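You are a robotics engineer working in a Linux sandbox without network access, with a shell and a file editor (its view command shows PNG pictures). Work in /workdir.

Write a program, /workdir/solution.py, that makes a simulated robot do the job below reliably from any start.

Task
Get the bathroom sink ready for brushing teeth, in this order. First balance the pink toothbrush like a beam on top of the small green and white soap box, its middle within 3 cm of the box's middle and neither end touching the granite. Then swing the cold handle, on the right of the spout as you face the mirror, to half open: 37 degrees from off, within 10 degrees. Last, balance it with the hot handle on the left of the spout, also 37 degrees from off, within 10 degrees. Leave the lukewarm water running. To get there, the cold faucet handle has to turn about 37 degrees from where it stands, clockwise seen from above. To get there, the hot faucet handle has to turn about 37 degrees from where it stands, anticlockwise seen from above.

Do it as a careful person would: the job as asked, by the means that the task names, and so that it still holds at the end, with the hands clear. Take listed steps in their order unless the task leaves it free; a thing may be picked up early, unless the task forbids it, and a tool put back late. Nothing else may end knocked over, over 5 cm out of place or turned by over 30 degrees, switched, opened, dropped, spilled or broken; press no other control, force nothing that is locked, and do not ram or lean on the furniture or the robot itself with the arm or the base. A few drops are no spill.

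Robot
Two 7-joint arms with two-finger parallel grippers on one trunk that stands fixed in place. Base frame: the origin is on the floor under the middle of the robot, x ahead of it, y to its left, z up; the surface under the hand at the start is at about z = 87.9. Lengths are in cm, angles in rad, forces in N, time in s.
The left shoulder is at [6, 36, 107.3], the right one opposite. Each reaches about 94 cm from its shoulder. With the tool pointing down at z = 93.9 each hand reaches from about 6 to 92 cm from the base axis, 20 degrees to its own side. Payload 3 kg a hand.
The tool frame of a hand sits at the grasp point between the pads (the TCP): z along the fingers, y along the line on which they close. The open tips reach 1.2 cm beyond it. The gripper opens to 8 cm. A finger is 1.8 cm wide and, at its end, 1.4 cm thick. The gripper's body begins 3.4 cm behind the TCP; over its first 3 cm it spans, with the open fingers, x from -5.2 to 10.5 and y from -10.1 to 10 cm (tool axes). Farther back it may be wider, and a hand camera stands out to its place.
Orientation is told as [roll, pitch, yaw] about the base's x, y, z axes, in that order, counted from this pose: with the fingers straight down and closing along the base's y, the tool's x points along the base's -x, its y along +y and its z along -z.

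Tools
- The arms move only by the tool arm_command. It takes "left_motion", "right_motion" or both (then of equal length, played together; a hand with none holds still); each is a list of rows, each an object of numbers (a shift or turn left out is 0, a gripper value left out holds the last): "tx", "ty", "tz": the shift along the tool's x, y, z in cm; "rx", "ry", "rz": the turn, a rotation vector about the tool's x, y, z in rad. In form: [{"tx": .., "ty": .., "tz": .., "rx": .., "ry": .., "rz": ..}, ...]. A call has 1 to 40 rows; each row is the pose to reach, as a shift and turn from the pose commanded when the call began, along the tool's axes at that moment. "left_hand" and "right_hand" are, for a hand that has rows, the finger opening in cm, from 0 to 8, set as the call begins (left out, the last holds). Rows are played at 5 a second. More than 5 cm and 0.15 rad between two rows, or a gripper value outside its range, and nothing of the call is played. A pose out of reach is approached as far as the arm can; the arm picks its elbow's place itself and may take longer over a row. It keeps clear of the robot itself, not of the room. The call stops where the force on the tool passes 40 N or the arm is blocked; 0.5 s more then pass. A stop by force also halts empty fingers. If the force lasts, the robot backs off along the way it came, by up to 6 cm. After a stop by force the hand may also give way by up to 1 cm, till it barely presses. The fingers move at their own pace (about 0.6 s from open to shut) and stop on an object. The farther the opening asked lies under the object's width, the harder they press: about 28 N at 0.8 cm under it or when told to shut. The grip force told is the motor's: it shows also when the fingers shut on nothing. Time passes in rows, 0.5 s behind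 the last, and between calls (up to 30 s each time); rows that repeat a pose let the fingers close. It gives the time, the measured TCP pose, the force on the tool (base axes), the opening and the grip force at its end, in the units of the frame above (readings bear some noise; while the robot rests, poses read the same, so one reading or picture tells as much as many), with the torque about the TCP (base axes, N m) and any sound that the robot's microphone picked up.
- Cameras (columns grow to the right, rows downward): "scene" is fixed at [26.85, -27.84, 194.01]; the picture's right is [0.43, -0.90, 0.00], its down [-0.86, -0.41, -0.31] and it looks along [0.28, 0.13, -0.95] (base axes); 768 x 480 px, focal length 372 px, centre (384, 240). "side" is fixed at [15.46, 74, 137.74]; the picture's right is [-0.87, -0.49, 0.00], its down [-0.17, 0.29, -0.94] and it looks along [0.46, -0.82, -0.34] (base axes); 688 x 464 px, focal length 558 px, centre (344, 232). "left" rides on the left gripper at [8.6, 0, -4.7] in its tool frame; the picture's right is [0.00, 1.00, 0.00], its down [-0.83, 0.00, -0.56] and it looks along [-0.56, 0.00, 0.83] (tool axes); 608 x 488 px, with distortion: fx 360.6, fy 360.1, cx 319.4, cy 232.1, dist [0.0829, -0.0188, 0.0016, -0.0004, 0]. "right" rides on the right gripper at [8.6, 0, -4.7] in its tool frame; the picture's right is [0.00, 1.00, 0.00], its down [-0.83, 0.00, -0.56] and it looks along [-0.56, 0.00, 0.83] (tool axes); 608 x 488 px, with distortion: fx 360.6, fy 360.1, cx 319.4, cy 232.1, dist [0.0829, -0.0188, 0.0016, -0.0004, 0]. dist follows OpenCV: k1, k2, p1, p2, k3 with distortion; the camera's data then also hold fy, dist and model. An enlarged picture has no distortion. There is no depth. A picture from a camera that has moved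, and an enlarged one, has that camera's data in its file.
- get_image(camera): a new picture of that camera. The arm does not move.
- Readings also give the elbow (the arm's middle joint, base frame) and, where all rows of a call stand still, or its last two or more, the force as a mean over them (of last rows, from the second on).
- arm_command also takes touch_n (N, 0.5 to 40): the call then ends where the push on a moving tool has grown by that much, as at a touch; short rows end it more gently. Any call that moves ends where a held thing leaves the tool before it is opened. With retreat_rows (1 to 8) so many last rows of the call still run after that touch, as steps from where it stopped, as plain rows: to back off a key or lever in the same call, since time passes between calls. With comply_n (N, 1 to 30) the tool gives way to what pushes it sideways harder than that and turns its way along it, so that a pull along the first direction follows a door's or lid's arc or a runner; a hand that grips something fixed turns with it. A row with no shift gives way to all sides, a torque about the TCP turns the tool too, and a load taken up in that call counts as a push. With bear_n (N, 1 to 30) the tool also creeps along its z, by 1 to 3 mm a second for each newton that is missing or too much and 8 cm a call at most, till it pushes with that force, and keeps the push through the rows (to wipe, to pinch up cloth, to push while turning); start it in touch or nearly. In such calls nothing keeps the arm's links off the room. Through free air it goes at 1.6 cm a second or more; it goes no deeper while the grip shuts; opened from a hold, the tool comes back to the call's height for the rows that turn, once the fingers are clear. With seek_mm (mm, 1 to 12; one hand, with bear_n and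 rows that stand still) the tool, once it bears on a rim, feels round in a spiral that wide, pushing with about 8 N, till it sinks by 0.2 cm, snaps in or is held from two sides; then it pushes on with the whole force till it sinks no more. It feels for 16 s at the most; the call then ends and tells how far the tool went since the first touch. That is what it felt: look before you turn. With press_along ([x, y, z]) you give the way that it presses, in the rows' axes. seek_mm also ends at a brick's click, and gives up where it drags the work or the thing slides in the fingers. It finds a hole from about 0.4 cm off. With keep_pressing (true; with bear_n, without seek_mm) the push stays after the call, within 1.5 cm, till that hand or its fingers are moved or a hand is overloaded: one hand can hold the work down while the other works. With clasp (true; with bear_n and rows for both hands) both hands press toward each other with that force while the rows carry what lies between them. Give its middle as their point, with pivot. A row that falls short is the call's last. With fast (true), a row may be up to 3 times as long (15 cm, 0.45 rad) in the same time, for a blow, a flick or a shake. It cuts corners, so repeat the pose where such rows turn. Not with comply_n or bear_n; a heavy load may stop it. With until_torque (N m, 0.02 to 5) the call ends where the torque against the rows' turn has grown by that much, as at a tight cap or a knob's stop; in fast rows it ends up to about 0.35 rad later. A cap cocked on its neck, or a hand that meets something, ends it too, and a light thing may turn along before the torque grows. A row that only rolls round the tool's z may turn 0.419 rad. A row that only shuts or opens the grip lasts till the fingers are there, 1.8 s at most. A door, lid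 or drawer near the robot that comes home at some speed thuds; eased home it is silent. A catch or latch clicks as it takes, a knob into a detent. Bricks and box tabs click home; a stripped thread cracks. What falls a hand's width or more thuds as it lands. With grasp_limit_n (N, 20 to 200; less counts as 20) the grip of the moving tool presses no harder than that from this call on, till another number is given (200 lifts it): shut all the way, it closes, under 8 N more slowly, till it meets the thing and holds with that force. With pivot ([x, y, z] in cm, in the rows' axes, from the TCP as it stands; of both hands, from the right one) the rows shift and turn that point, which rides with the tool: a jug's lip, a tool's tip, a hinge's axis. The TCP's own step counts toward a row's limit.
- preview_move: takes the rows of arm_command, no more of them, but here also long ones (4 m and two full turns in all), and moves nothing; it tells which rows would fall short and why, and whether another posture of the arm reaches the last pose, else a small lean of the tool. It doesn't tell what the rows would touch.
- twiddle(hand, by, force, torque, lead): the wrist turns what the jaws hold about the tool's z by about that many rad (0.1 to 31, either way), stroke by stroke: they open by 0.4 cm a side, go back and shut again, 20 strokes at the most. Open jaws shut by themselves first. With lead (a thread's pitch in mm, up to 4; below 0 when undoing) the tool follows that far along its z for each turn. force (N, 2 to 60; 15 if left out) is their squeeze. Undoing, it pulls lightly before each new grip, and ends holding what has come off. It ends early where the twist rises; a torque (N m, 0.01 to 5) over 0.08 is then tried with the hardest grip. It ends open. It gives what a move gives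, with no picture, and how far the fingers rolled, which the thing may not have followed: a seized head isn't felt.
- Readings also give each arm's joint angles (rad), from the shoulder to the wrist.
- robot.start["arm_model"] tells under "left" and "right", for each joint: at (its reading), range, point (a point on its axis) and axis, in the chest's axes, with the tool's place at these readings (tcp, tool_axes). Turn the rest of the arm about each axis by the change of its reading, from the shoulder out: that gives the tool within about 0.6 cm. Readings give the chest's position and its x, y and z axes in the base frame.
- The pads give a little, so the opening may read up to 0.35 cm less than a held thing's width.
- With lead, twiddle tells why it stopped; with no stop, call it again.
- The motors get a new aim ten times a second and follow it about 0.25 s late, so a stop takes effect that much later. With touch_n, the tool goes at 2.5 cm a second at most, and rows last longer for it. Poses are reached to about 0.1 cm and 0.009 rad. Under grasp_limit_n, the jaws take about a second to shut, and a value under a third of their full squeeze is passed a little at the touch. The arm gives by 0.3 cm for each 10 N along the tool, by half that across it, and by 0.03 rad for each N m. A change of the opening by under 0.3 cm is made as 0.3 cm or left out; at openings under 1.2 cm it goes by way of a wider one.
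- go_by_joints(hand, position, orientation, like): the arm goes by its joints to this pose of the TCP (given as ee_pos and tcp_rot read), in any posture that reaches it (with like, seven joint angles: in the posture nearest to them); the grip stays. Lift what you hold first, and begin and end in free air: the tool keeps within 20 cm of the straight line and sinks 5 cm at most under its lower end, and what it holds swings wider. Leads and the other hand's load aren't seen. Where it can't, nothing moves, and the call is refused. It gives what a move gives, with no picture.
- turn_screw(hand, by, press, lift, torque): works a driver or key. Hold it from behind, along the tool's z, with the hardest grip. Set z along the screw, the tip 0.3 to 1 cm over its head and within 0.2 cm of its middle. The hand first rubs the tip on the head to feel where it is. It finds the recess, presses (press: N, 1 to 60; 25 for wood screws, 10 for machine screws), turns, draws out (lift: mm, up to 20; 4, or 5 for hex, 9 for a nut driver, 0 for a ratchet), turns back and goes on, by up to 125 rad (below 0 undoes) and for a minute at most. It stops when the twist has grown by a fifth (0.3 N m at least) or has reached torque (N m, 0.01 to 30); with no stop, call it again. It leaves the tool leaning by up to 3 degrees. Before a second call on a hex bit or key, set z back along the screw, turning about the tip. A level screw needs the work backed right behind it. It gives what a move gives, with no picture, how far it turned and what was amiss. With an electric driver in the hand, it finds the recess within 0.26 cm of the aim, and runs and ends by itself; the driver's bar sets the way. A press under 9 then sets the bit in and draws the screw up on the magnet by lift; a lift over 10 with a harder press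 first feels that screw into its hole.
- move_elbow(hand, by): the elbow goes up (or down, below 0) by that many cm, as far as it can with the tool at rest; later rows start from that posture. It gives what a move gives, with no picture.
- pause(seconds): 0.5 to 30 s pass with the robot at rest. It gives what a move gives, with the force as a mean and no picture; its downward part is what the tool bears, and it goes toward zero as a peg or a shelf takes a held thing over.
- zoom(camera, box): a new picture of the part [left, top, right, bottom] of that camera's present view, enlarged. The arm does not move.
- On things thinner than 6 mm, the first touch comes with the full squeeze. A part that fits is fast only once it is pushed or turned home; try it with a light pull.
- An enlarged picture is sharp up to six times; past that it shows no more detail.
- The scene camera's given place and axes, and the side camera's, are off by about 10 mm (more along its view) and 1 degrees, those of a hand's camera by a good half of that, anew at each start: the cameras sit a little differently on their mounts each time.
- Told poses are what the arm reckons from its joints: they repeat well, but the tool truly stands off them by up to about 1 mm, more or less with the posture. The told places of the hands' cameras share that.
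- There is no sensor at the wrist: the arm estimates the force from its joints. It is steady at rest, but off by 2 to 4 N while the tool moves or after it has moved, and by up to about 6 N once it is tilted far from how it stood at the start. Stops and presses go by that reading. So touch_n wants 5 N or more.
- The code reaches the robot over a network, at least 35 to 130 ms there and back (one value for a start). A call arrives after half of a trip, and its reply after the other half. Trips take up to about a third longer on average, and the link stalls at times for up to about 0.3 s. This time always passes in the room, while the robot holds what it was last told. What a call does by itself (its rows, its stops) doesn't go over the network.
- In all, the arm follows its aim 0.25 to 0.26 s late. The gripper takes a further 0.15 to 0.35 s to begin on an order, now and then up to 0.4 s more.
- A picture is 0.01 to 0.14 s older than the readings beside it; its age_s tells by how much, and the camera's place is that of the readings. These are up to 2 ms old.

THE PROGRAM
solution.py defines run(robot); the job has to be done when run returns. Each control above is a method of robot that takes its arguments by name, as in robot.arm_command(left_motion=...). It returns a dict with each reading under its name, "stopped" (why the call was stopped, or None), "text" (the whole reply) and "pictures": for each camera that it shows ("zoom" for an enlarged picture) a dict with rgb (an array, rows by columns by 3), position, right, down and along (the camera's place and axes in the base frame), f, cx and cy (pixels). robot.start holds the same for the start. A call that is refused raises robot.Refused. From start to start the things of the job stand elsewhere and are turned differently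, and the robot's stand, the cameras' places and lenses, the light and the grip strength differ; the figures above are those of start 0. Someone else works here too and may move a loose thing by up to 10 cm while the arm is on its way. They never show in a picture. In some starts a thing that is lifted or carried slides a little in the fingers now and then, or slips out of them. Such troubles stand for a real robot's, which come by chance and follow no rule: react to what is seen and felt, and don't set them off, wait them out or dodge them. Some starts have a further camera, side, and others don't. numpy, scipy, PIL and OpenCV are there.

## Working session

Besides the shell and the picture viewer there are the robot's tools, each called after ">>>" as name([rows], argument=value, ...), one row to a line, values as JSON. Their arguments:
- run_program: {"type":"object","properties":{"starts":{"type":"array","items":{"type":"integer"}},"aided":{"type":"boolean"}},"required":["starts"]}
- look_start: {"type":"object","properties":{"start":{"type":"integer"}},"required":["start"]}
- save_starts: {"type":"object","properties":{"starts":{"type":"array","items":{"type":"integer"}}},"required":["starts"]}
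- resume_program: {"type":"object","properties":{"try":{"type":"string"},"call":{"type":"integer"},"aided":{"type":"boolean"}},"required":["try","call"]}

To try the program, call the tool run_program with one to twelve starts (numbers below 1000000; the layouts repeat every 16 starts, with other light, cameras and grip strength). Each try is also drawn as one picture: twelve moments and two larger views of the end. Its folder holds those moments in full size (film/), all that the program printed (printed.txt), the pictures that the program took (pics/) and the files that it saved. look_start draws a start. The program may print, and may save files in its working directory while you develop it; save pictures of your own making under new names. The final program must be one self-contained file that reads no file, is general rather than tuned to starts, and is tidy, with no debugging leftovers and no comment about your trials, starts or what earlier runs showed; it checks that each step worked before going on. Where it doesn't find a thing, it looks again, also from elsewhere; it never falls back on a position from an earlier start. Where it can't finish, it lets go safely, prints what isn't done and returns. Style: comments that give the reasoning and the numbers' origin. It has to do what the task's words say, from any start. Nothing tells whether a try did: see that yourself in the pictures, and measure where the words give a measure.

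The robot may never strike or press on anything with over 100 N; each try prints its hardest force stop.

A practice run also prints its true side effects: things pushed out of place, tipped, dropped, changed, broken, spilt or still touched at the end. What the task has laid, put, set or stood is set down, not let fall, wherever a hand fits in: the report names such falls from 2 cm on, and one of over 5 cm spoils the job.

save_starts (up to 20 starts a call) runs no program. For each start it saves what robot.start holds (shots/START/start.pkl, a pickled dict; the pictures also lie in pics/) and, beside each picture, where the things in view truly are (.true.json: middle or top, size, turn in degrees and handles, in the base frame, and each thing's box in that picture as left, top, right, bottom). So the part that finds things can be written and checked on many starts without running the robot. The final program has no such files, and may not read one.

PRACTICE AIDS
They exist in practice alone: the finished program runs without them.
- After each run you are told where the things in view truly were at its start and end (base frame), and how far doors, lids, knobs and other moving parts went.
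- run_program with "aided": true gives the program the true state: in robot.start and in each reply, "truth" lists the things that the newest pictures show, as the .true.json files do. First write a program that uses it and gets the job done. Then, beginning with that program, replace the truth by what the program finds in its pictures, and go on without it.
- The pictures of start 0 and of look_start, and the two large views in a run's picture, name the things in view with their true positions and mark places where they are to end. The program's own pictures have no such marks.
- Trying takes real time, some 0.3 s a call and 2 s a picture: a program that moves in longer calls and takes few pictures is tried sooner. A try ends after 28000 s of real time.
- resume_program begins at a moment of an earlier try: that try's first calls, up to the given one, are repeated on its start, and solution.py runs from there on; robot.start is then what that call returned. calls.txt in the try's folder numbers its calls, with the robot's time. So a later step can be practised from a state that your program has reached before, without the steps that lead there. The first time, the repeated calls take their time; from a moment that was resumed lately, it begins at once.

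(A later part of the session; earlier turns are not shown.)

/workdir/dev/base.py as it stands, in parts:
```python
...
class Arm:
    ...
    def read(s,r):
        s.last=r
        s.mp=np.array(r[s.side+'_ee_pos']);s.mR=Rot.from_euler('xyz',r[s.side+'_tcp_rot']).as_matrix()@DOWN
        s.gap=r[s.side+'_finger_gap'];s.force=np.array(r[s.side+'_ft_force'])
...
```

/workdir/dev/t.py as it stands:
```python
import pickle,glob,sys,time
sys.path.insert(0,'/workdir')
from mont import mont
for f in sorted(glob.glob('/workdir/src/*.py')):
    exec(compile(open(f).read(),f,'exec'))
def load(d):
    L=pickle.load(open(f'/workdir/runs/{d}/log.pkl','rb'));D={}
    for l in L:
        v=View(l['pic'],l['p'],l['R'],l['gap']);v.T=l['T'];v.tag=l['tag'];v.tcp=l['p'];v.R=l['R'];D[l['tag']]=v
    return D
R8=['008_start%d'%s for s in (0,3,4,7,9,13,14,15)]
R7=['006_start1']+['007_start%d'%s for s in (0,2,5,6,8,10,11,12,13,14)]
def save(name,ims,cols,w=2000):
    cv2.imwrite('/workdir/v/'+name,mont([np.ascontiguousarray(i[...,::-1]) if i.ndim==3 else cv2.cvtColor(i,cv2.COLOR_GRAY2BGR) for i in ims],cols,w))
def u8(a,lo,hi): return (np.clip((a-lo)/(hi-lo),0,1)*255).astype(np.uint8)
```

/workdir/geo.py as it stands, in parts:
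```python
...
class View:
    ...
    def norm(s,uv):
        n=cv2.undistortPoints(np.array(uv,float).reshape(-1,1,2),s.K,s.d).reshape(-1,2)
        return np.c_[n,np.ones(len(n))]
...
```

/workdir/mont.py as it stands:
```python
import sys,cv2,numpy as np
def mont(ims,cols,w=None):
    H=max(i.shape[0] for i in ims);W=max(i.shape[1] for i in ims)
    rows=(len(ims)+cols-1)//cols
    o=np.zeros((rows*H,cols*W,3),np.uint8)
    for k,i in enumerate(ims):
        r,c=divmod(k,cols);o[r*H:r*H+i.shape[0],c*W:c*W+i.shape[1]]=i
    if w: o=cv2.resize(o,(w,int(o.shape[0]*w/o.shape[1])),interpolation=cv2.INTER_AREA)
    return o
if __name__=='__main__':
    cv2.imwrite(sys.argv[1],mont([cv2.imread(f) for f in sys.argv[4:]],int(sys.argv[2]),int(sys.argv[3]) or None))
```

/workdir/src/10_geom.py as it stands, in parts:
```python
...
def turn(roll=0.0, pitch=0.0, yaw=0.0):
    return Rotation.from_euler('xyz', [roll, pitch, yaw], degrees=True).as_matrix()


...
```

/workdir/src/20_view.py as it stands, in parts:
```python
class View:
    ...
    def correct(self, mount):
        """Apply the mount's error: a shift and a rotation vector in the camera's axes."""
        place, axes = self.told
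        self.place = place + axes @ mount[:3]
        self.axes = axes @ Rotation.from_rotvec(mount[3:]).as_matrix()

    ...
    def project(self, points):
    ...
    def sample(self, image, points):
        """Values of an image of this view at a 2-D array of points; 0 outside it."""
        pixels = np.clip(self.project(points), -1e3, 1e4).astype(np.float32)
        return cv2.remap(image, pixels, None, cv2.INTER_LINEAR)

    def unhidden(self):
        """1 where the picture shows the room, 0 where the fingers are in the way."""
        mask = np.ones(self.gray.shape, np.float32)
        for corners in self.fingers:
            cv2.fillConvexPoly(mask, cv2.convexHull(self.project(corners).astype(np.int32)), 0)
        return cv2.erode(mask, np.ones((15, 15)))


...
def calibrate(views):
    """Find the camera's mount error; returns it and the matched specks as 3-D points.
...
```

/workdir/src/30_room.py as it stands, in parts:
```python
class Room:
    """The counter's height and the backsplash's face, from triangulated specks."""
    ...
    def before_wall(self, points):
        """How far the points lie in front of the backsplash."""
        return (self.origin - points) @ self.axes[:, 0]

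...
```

View /workdir/v/a.png

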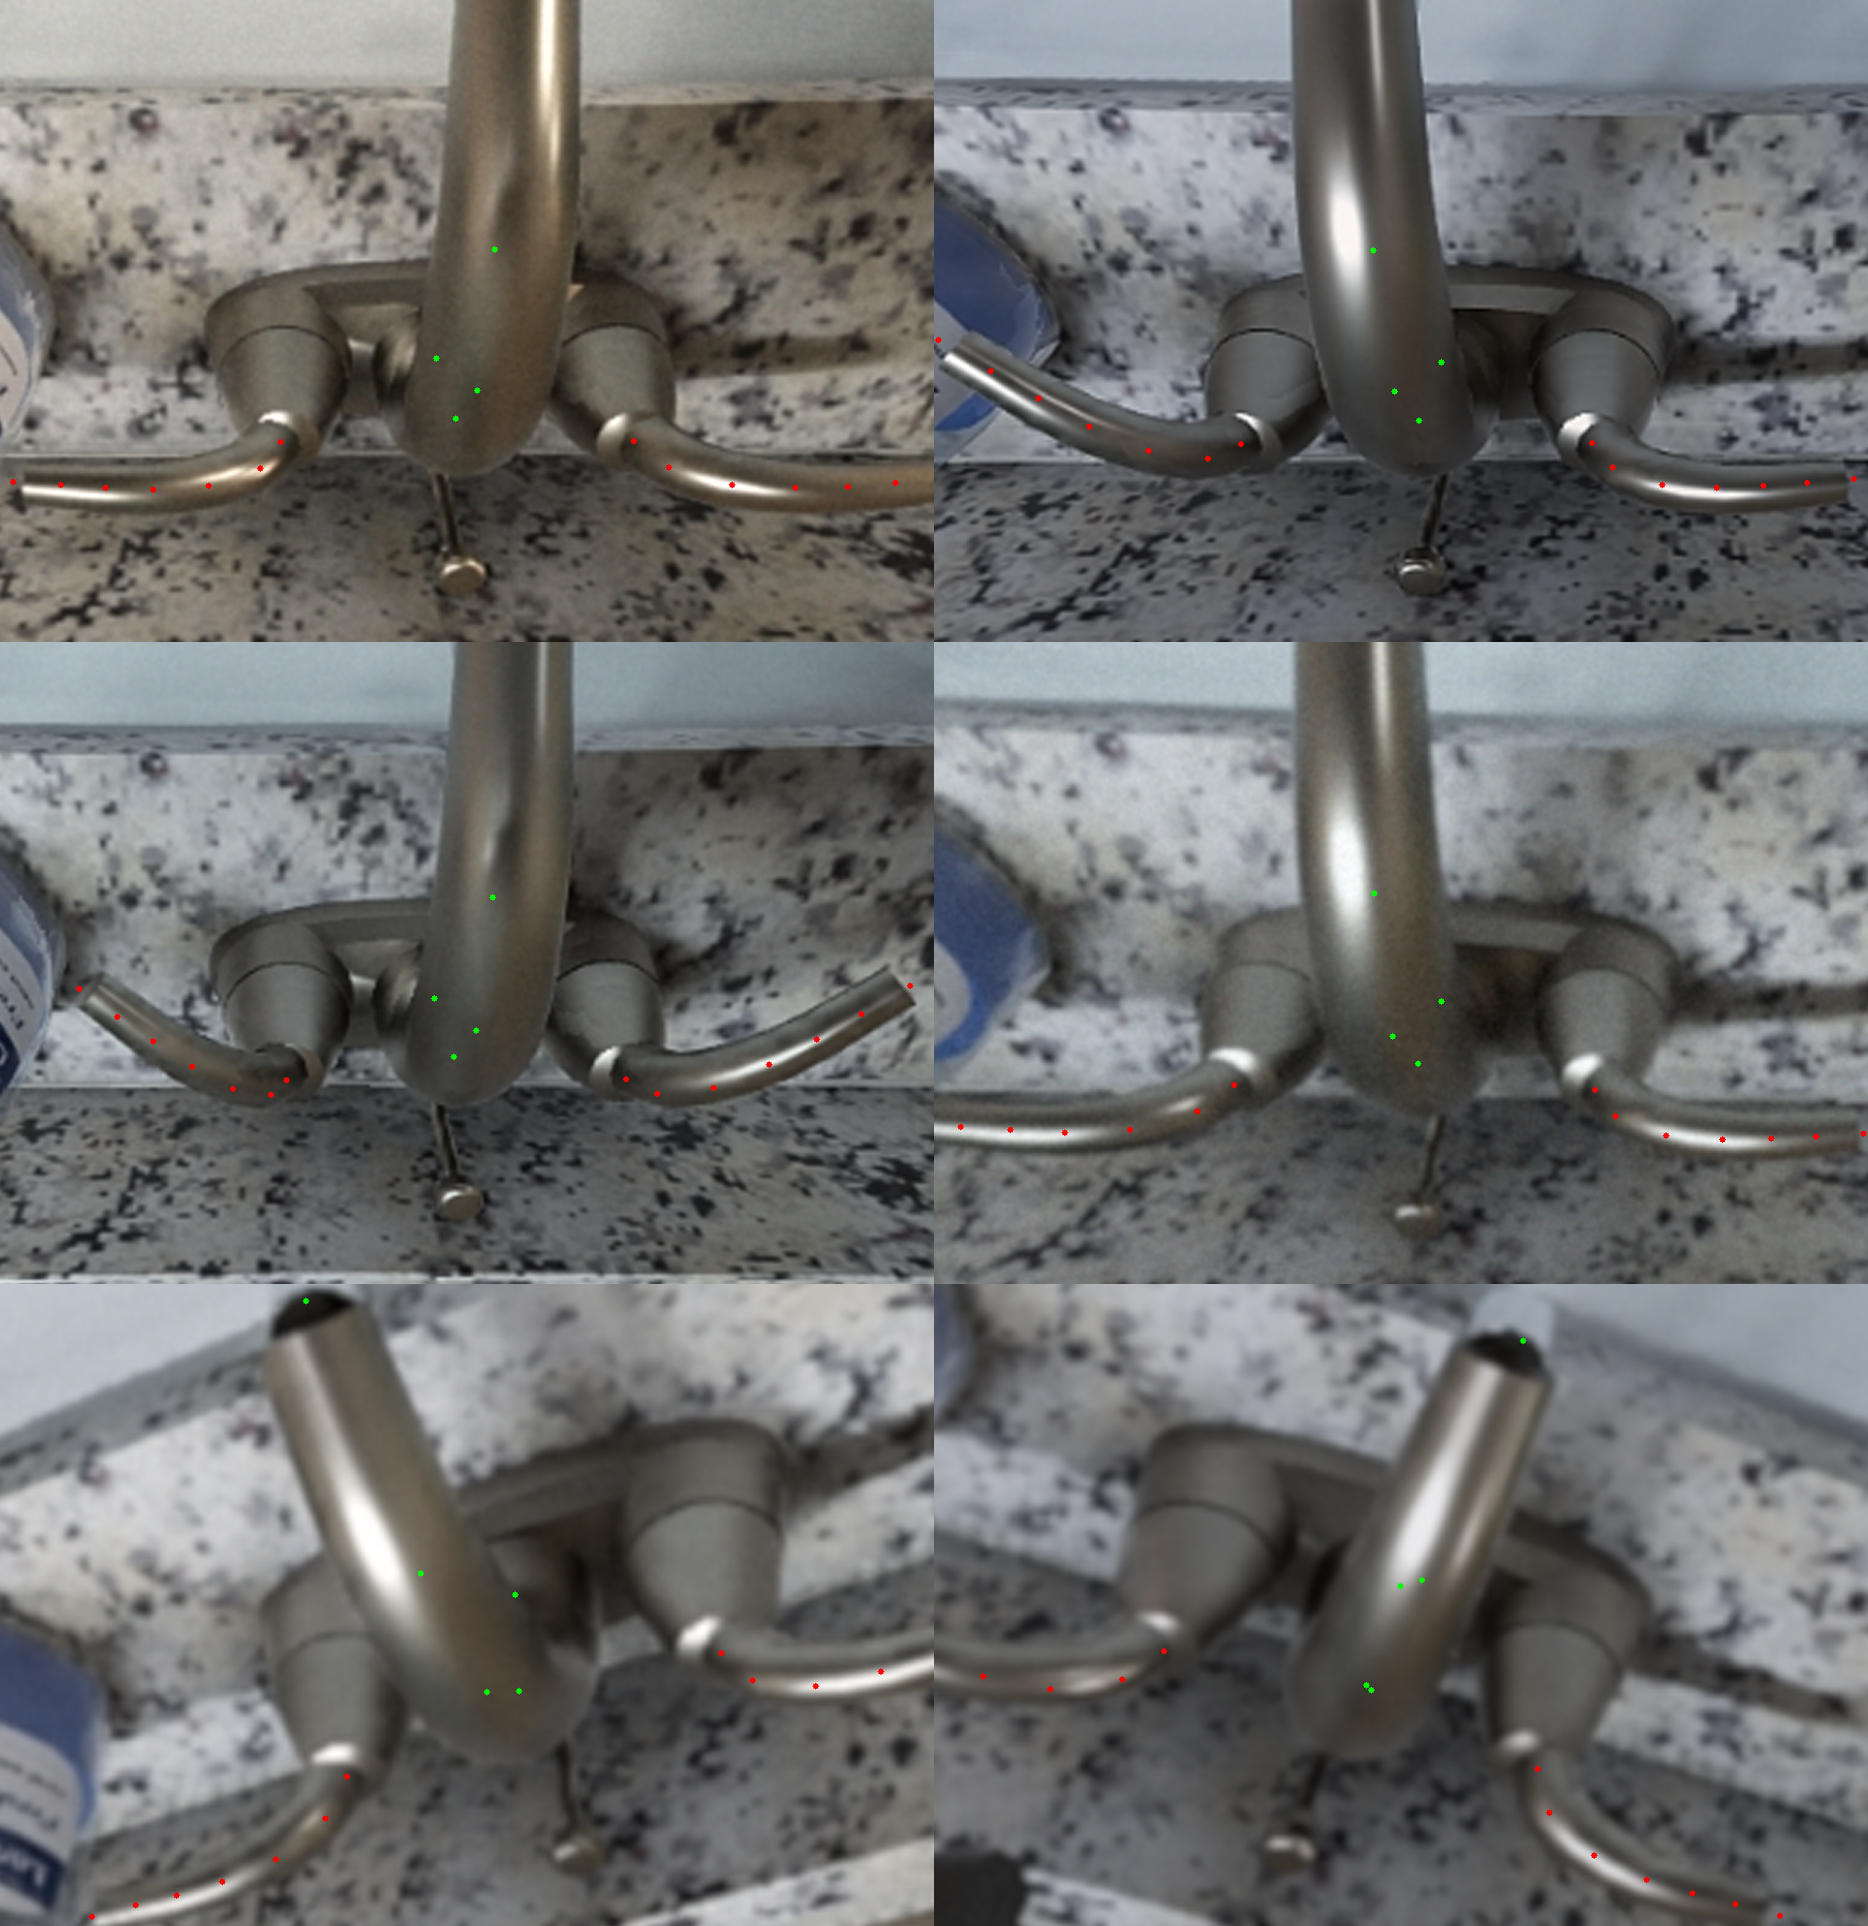

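```bash
cd /workdir; cat > src/50_tap.py <<'E'
# The tap, measured in stereo pictures. Its frame has the origin on the counter midway
# between the levers' pivots, x towards the wall and y to the left. Tubes are rows of
# centre line and radius; the lever is the hot one, from its pivot and turned off.
COLD, HOT = -1, 1           # the side of the spout, and the sense of opening seen from above
PIVOT_ASIDE, TAP_BEFORE_WALL = 5.2, 5.2
LEVER = np.array([(-0.05, 1.2, 8.85, 0.6), (-0.1, 2.0, 9.3, 0.6), (-0.25, 3.5, 9.65, 0.55),
                  (-0.35, 4.8, 9.7, 0.55), (-0.45, 6.0, 9.7, 0.55), (-0.55, 6.9, 9.7, 0.55)])
SPOUT = np.array([(-3.0, 0, 9.0, 1.7), (-7.0, 0, 9.0, 1.6), (-9.5, 0, 8.3, 1.5), (-11.5, 0, 7.4, 1.4)])


class Grain:
    """A view's edge directions. A polished tube shades only across its length,
    while the granite's specks point every way; this holds in any light."""

    def __init__(self, view):
        self.view = view
        gray = cv2.GaussianBlur(np.log(view.gray.astype(np.float32) + 20), (0, 0), 0.8)
        dx, dy = cv2.Sobel(gray, -1, 1, 0), cv2.Sobel(gray, -1, 0, 1)
        xx, yy, xy = (cv2.GaussianBlur(p, (0, 0), 1.0) for p in (dx * dx, dy * dy, dx * dy))
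        strength = (xx + yy + 0.005) / np.maximum(view.unhidden(), 1e-6)
        self.doubled = np.dstack([(xx - yy) / strength, 2 * xy / strength])     # cos, sin of 2 angles

    def fit(self, line, radii):
        """How well the picture shows this tube: near 1 for a clean one, 0 for granite."""
        place = np.linspace(0, len(line) - 1, 24)
        *line, radii = (np.interp(place, np.arange(len(radii)), c) for c in (*line.T, radii))
        line = np.stack(line, -1)
        aside = np.cross(np.gradient(line, axis=0), line - self.view.place)
        aside /= np.linalg.norm(aside, axis=1, keepdims=True)
        along = np.gradient(self.view.project(line), axis=0)
        angle = 2 * np.arctan2(along[:, 0], -along[:, 1])
        # Seven strips cover the tube up to its outline; two more beside it count against it.
        strips = np.array([-1.05, -0.7, -0.35, 0, 0.35, 0.7, 1.05, -1.7, 1.7])
        weights = np.array([1 / 7] * 7 + [-0.15] * 2)
        seen = self.view.sample(self.doubled, line + strips[:, None, None] * (radii[:, None] * aside))
        return weights @ (seen[..., 0] * np.cos(angle) + seen[..., 1] * np.sin(angle)).mean(1)


class Tap:
    """Where the tap stands, and where its parts are from that."""

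    def __init__(self, origin, axes):
        self.origin, self.axes = origin, axes

    def on_lever(self, side, angle, points):
        """Base-frame places of points given as for the hot lever when off."""
        turned = (points * np.array([1, side, 1])) @ turn(yaw=side * angle).T
        return self.origin + (turned + [0, side * PIVOT_ASIDE, 0]) @ self.axes.T

    def lever_fit(self, grains, side, angle):
        return np.mean([g.fit(self.on_lever(side, angle, LEVER[:, :3]), LEVER[:, 3]) for g in grains])

    def fit(self, grains):
        """How well the views show the spout and both levers turned off."""
        spout = np.mean([g.fit(self.origin + SPOUT[:, :3] @ self.axes.T, SPOUT[:, 3]) for g in grains])
        return (spout + self.lever_fit(grains, COLD, 0) + self.lever_fit(grains, HOT, 0)) / 3

    def refined(self, grains):
        def shifted(shift):
            return Tap(self.origin + self.axes @ np.r_[shift, 0], self.axes)

        start = max(itertools.product(np.arange(-0.9, 1, 0.3), repeat=2), key=lambda s: shifted(s).fit(grains))
        simplex = start + np.array([[0, 0], [0.2, 0], [0, 0.2]])
        return shifted(minimize(lambda s: -shifted(s).fit(grains), start, method='Nelder-Mead',
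                                options=dict(initial_simplex=simplex, xatol=0.01)).x)

    def lever_angle(self, grains, side):
        """The lever's angle from off, or None if no angle fits. It stops at 0 and 75."""
        angles = np.arange(-8, 84, 0.5)
        fits = ndimage.gaussian_filter1d([self.lever_fit(grains, side, a) for a in angles], 2)
        return angles[fits.argmax()], fits.max()


def find_tap(views, room):
    """Slide the model along the backsplash; None if it fits nowhere."""
    grains = [Grain(view) for view in views]
    taps = [Tap(room.origin + room.axes @ [-TAP_BEFORE_WALL, y, 0], room.axes) for y in np.arange(-40, 70, 0.5)]
    f=np.array([t.fit(grains) for t in taps]);i=f.argmax();print('  coarse',f[i].round(2),f[abs(np.arange(len(f))-i)>6].max().round(2),end='')
    return taps[i]


E
cat > dev/t5.py <<'E'
exec(open('/workdir/dev/t.py').read())
for d in R7+R8:
    D=load(d);m,P=calibrate([D[k] for k in ('r0','r1','r2','r3','r4','r00','r10','r20','r30') if k in D]);room=Room(P)
    V=[D[j] for j in ('l0','l1','l2','l3') if j in D];m,P=calibrate(V);T=V[-1].T
    F=(np.array(T['cold faucet handle']['pivot'])+T['hot faucet handle']['pivot'])/2;F[2]=87.9
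    print(d,end='');t=time.time();tap=find_tap(V,room);print((tap.origin-F).round(2),round(time.time()-t,1),end='')
    if 'fa0' in D:
        m,P=calibrate(V+[D['fa0'],D['fa1']])
        for k in D:
            if k[0]=='f':D[k].correct(m)
        G=[Grain(D['fa0']),Grain(D['fa1'])];tap=tap.refined(G);print(' fine',(tap.origin-F).round(2),round(tap.fit(G),2),'zl',round(Room(P).counter,2),end=' ')
        for tag in('fa','fb','fc'):
            G=[Grain(D[tag+'0']),Grain(D[tag+'1'])];T=D[tag+'1'].T
            for s,n in((-1,'cold'),(1,'hot')):
                a,f=tap.lever_angle(G,s);print(f"{a-T[n+' faucet handle']['now']:+.1f}({f:.2f})",end=' ')
    print()
E
python3 dev/t5.py
```

```text
006_start1  coarse 0.68 0.22[-0.09 -0.1   0.01] 0.3 fine [-0.31  0.21  0.01] 0.72 zl 88.1 +0.0(0.70) -0.5(0.77) -4.5(0.60) +0.0(0.75) -4.5(0.61) -4.1(0.64) 
007_start0  coarse 0.52 0.13[-0.18 -0.1   0.08] 0.3 fine [-0.62 -0.06  0.08] 0.68 zl 88.01 -1.0(0.70) +0.0(0.69) -5.0(0.66) +0.0(0.70) -5.5(0.63) -6.0(0.58) 
007_start2  coarse 0.57 0.18[ 0.08 -0.08  0.06] 0.3 fine [-0.64  0.11  0.06] 0.73 zl 87.88 -1.0(0.74) +0.5(0.77) -4.0(0.56) +0.0(0.77) -3.5(0.60) -3.2(0.65) 
007_start5  coarse 0.71 0.27[-0.08 -0.1  -0.03] 0.3 fine [-0.42  0.18 -0.03] 0.72 zl 87.92 -1.5(0.76) -0.5(0.73) -5.1(0.73) -1.5(0.73) -4.6(0.75) -2.8(0.64) 
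007_start6  coarse 0.65 0.24[-0.1  -0.1  -0.04] 0.4 fine [-0.52  0.2  -0.04] 0.72 zl 87.79 -1.0(0.75) +0.0(0.72) -4.2(0.63) -1.0(0.73) -4.2(0.64) -4.0(0.62) 
007_start8  coarse 0.51 0.17[ 0.22 -0.08 -0.03] 0.4 fine [-0.55  0.09 -0.03] 0.74 zl 87.83 -2.0(0.79) +0.5(0.76) -3.7(0.62) +0.0(0.76) -4.2(0.62) -2.1(0.66) 
007_start10  coarse 0.58 0.15[-0.01 -0.1  -0.01] 0.4 fine [-0.6   0.15 -0.01] 0.69 zl 87.85 -1.0(0.70) -0.5(0.70) -4.6(0.57) +0.5(0.72) -4.6(0.59) -5.2(0.58) 
007_start11  coarse 0.53 0.16[-0.08 -0.59 -0.07] 0.4 fine [-0.2  -0.17 -0.07] 0.75 zl 87.89 -0.5(0.79) +0.0(0.77) -2.1(0.72) -0.5(0.77) -2.1(0.68) -2.9(0.68) 
007_start12  coarse 0.67 0.21[-0.18 -0.61 -0.07] 0.4 fine [-0.37 -0.15 -0.07] 0.72 zl 87.97 -2.0(0.75) -1.5(0.75) -4.3(0.61) -2.0(0.77) -4.3(0.59) -3.9(0.65) 
007_start13  coarse 0.69 0.23[-0.1  -0.1  -0.01] 0.4 fine [-0.28  0.12 -0.01] 0.75 zl 87.96 -1.0(0.76) +0.0(0.77) -3.0(0.65) +0.0(0.76) -3.0(0.63) -3.1(0.67) 
007_start14  coarse 0.73 0.26[-0.09 -0.1   0.13] 0.4 fine [-0.42  0.07  0.13] 0.73 zl 87.99 -1.0(0.74) +0.5(0.76) -2.4(0.60) +0.5(0.77) -2.9(0.58) -3.0(0.65) 
008_start0  coarse 0.65 0.2[-0.1  -0.1   0.04] 0.5
008_start3  coarse 0.64 0.21[-0.1   0.4   0.06] 0.5
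008_start4  coarse 0.66 0.24[-0.09 -0.1   0.07] 0.5
008_start7  coarse 0.7 0.26[-0.15 -0.11  0.07] 0.5
008_start9  coarse 0.54 0.18[ 0.23 -0.08  0.17] 0.5
008_start13  coarse 0.71 0.28[-0.02 -0.09  0.06] 0.5
008_start14  coarse 0.72 0.27[ 0.09 -0.09 -0.01] 0.5
008_start15  coarse 0.55 0.2[-0.52 -0.12 -0.21] 0.5
```

```bash
cd /workdir; cat > dev/t6.py <<'E'
exec(open('/workdir/dev/t.py').read())
S=[]
for d in R7:
    D=load(d);V=[D[j] for j in ('l0','l1','l2','fa0','fa1')];m,P=calibrate(V);T=V[-1].T;room=Room(P)
    F=(np.array(T['cold faucet handle']['pivot'])+T['hot faucet handle']['pivot'])/2;F[2]=87.9
    print(d,round(room.counter,2),room.before_wall(F).round(2),round(room.yaw,2))
    F[2]=room.counter;F[0]+=room.before_wall(F)-5.2
    for k in ('l1','fa0','fa1','fb0','fb1','fc0','fc1'):
        D[k].correct(m);S.append((Grain(D[k]),Tap(F,np.eye(3)),D[k].T['cold faucet handle']['now'],D[k].T['hot faucet handle']['now'],k))
L0=LEVER.copy()
def lev(p):
    L=L0.copy();t=np.linspace(-1,1,len(L))
    L[:,0]+=p[0]+p[1]*t+p[2]*t*t;L[:,2]+=p[3]+p[4]*t+p[5]*t*t;L[:,3]+=p[6]+p[7]*t;return L
def f(p):
    global LEVER
    LEVER=lev(p);return -np.mean([t.lever_fit([g],COLD,c)+t.lever_fit([g],HOT,h) for g,t,c,h,k in S])/2
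print(f(np.zeros(8)));r=minimize(f,np.zeros(8),method='Powell',options=dict(xtol=.02,ftol=1e-3,direc=np.eye(8)*.1));print(r.fun,r.x.round(2),lev(r.x).round(2))
S0=SPOUT.copy()
def sp(p):
    L=S0.copy();L[:,2]+=p[:4];L[:,3]+=p[4:8];L[:,1]+=p[8];return L
def f(p):
    L=sp(p);return -np.mean([g.fit(t.origin+L[:,:3],L[:,3]) for g,t,c,h,k in S])
print(f(np.zeros(9)));r=minimize(f,np.zeros(9),method='Powell',options=dict(xtol=.02,ftol=1e-3,direc=np.eye(9)*.1));print(r.fun,sp(r.x).round(2))
g=S[1][0];LEVER=L0
for du in np.arange(-1,1.01,.1):
    print(round(du,1),[round(np.mean([Tap(t.origin+[du,0,0],t.axes).lever_fit([g],s,c if s<0 else h) for g,t,c,h,k in S if k[:2]==kk]),2) for kk in('fa','fc') for s in(-1,1)])
E
python3 dev/t6.py
```

```text
006_start1 88.1 5.24 -0.01
007_start0 88.01 5.14 0.06
007_start2 87.89 5.03 -0.02
007_start5 87.92 5.16 -0.01
007_start6 87.8 5.15 0.04
007_start8 87.83 4.92 0.18
007_start10 87.84 5.15 -0.07
007_start11 87.9 5.14 -0.12
007_start12 87.97 5.21 -0.18
007_start13 87.96 5.23 -0.07
007_start14 87.99 5.2 0.0
-0.6906349617400617
-0.7364992627891972 [-0.03  0.36 -0.06 -0.15 -0.17 -0.13  0.1  -0.05] [[-0.5   1.2   8.75  0.75]
 [-0.37  2.    9.21  0.73]
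 [-0.35  3.5   9.53  0.66]
 [-0.31  4.8   9.51  0.64]
 [-0.28  6.    9.41  0.62]
 [-0.27  6.9   9.25  0.6 ]]
-0.6269208502203633
-0.702313626039609 [[-3.00e+00  1.00e-02  8.98e+00  1.89e+00]
 [-7.00e+00  1.00e-02  8.61e+00  1.34e+00]
 [-9.50e+00  1.00e-02  8.45e+00  1.29e+00]
 [-1.15e+01  1.00e-02  7.28e+00  1.27e+00]]
-1.0 [np.float64(0.54), np.float64(0.57), np.float64(0.34), np.float64(0.33)]
-0.9 [np.float64(0.59), np.float64(0.61), np.float64(0.37), np.float64(0.35)]
-0.8 [np.float64(0.63), np.float64(0.65), np.float64(0.4), np.float64(0.37)]
-0.7 [np.float64(0.66), np.float64(0.69), np.float64(0.44), np.float64(0.39)]
-0.6 [np.float64(0.69), np.float64(0.72), np.float64(0.48), np.float64(0.43)]
-0.5 [np.float64(0.71), np.float64(0.74), np.float64(0.52), np.float64(0.47)]
-0.4 [np.float64(0.73), np.float64(0.75), np.float64(0.56), np.float64(0.53)]
-0.3 [np.float64(0.73), np.float64(0.74), np.float64(0.6), np.float64(0.58)]
-0.2 [np.float64(0.72), np.float64(0.73), np.float64(0.63), np.float64(0.63)]
-0.1 [np.float64(0.72), np.float64(0.71), np.float64(0.66), np.float64(0.67)]
-0.0 [np.float64(0.71), np.float64(0.68), np.float64(0.66), np.float64(0.69)]
0.1 [np.float64(0.7), np.float64(0.66), np.float64(0.66), np.float64(0.68)]
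0.2 [np.float64(0.68), np.float64(0.63), np.float64(0.64), np.float64(0.67)]
0.3 [np.float64(0.65), np.float64(0.61), np.float64(0.62), np.float64(0.65)]
0.4 [np.float64(0.63), np.float64(0.58), np.float64(0.6), np.float64(0.62)]
0.5 [np.float64(0.61), np.float64(0.55), np.float64(0.57), np.float64(0.58)]
0.6 [np.float64(0.59), np.float64(0.53), np.float64(0.55), np.float64(0.55)]
0.7 [np.float64(0.57), np.float64(0.5), np.float64(0.52), np.float64(0.51)]
0.8 [np.float64(0.54), np.float64(0.48), np.float64(0.49), np.float64(0.47)]
0.9 [np.float64(0.5), np.float64(0.45), np.float64(0.45), np.float64(0.44)]
1.0 [np.float64(0.45), np.float64(0.41), np.float64(0.42), np.float64(0.41)]
```

```bash
cd /workdir; python3 - <<'E'
s=open('src/50_tap.py').read()
s=s.replace("SPOUT = np.array([(-3.0, 0, 9.0, 1.7), (-7.0, 0, 9.0, 1.6), (-9.5, 0, 8.3, 1.5), (-11.5, 0, 7.4, 1.4)])","SPOUT = np.array([(-3.0, 0, 9.0, 1.8), (-7.0, 0, 8.7, 1.4), (-9.5, 0, 8.4, 1.3), (-11.5, 0, 7.3, 1.3)])")
a=s.index("    def refined");b=s.index("    def lever_angle")
s=s[:a]+s[b:]
s=s[:s.index("def find_tap")]+'''def find_tap(views, room, places):
    """Slide the model along the backsplash through these places; None if it fits nowhere."""
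    grains = [Grain(view) for view in views]
    taps = [Tap(room.origin + room.axes @ [-TAP_BEFORE_WALL, y, 0], room.axes) for y in places]
    fits = ndimage.gaussian_filter1d([tap.fit(grains) for tap in taps], 1)
    return taps[fits.argmax()] if fits.max() > 0.38 else None     # the tap 0.5 and up, clutter 0.3


'''
open('src/50_tap.py','w').write(s)
s=open('dev/t5.py').read()
s=s.replace("find_tap(V,room)","find_tap(V,Room(P),np.arange(-40,70,.4))").replace("tap=tap.refined(G)","tap=find_tap([D['fa0'],D['fa1']],Room(P),tap.origin[1]+np.arange(-2,2,.05))")
open('dev/t5.py','w').write(s)
E
python3 dev/t5.py; sed -n 1,200p dev/opt4.py
```

```text
006_start1[-0.02 -0.    0.22] 0.4 fine [0.04 0.15 0.2 ] 0.7 zl 88.1 +1.5(0.69) +4.0(0.72) +1.5(0.62) +4.0(0.72) +1.5(0.63) -0.1(0.67) 
007_start0[ 0.22 -0.24 -0.76] 0.4 fine [-0.06 -0.14  0.11] 0.67 zl 88.01 -0.5(0.69) +4.5(0.67) +0.5(0.72) +5.0(0.67) +0.0(0.70) +1.0(0.66) 
007_start2[-0.06 -0.01 -0.21] 0.4 fine [-0.17  0.09 -0.02] 0.71 zl 87.88 +2.5(0.70) +5.0(0.73) +0.0(0.61) +3.0(0.74) +0.5(0.65) -0.2(0.70) 
007_start5[-0.    0.23  0.16] 0.4 fine [-0.07  0.08  0.02] 0.71 zl 87.92 +1.0(0.72) +2.5(0.70) -1.1(0.76) +2.0(0.72) -0.6(0.77) -0.3(0.65) 
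007_start6[-0.03  0.21  0.19] 0.4 fine [-0.05  0.1  -0.11] 0.69 zl 87.79 +1.5(0.71) +4.0(0.70) +0.3(0.69) +3.0(0.71) +0.3(0.69) -1.0(0.70) 
007_start8[-0.24 -0.19 -0.19] 0.4 fine [-0.28  0.04 -0.07] 0.75 zl 87.83 +0.5(0.76) +2.0(0.75) -0.2(0.65) +1.5(0.76) -0.7(0.64) -0.6(0.68) 
007_start10[ 0.24 -0.21 -0.46] 0.4 fine [-0.04  0.04 -0.05] 0.67 zl 87.85 -1.5(0.68) +4.5(0.68) +0.9(0.65) +5.5(0.69) +0.9(0.65) -0.2(0.69) 
007_start11[-0.2  -0.2   0.46] 0.4 fine [-0.04 -0.24 -0.01] 0.75 zl 87.89 +1.0(0.77) +1.5(0.75) +0.4(0.72) +1.0(0.76) +0.4(0.70) -1.4(0.72) 
007_start12[ 0.06 -0.39 -0.35] 0.4 fine [ 0.01 -0.23  0.07] 0.71 zl 87.97 +1.5(0.72) +3.0(0.72) +0.7(0.65) +3.0(0.73) +0.7(0.63) +0.1(0.70) 
007_start13[-0.07 -0.19  0.33] 0.4 fine [0.03 0.02 0.06] 0.73 zl 87.96 +1.5(0.73) +3.0(0.75) +0.5(0.66) +3.0(0.75) +0.5(0.64) -1.1(0.71) 
007_start14[-0.04  0.2   0.21] 0.4 fine [-0.   -0.    0.09] 0.72 zl 87.99 +1.5(0.72) +3.5(0.74) +1.1(0.64) +3.5(0.74) +0.6(0.62) +0.0(0.68) 
008_start0[ 0.03 -0.2   0.05] 0.5
008_start3[-0.13  0.17  0.01] 0.5
008_start4[ 0.02 -0.2   0.01] 0.5
008_start7[0.1  0.2  0.03] 0.5
008_start9[-0.05  0.18  0.08] 0.5
008_start13[-0.04 -0.2  -0.05] 0.5
008_start14[ 0.01 -0.19  0.01] 0.5
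008_start15[ 0.09 -0.2   0.07] 0.5
import sys;sys.path.insert(0,'dev')
from opt2 import *
np.set_printoptions(suppress=True,precision=2)
b=bxs(8);lo=np.array([v[0] for v in b.values()]);hi=np.array([v[1] for v in b.values()])
def full(x,detail=False,depth=0.0):
    R=att(*x[:3]);r=x[3];up=np.array([x[4],x[5],1]);up/=np.linalg.norm(up);out=[]
    for a,gap,back in [(0,.6,k) for k in(0,1,2,3,4,6,8,11,15,20)]+[(a,0,0) for a in(0,10,20,30,40)]+[(38,.6,k) for k in(0,1,2,3,4,6,8,11,15,20)]:
        p,eff,sn=pose2(-1,R,r,a,depth,8,-1,gap)
        out.append(clr(p+up*back,R,-1,a,lo,hi,list(b) if detail else None))
    return out if detail else -min(out)-.1*np.mean(np.minimum(out,2.5))
for tilt in(32,38,44):
    r=differential_evolution(full,[(tilt,tilt+.01),(120,170),(60,100),(4.5,5.5),(-1.2,0),(-.3,1)],maxiter=30,popsize=8,seed=1,polish=False)
    print(r.x,round(r.fun,2),Rot.from_matrix(att(*r.x[:3])@DOWN).as_euler('xyz',degrees=True));print([f'{a}/{b}{c}' if c<e else f'{d}/W{e}' for a,b,c,d,e in full(r.x,True)],flush=True)
```

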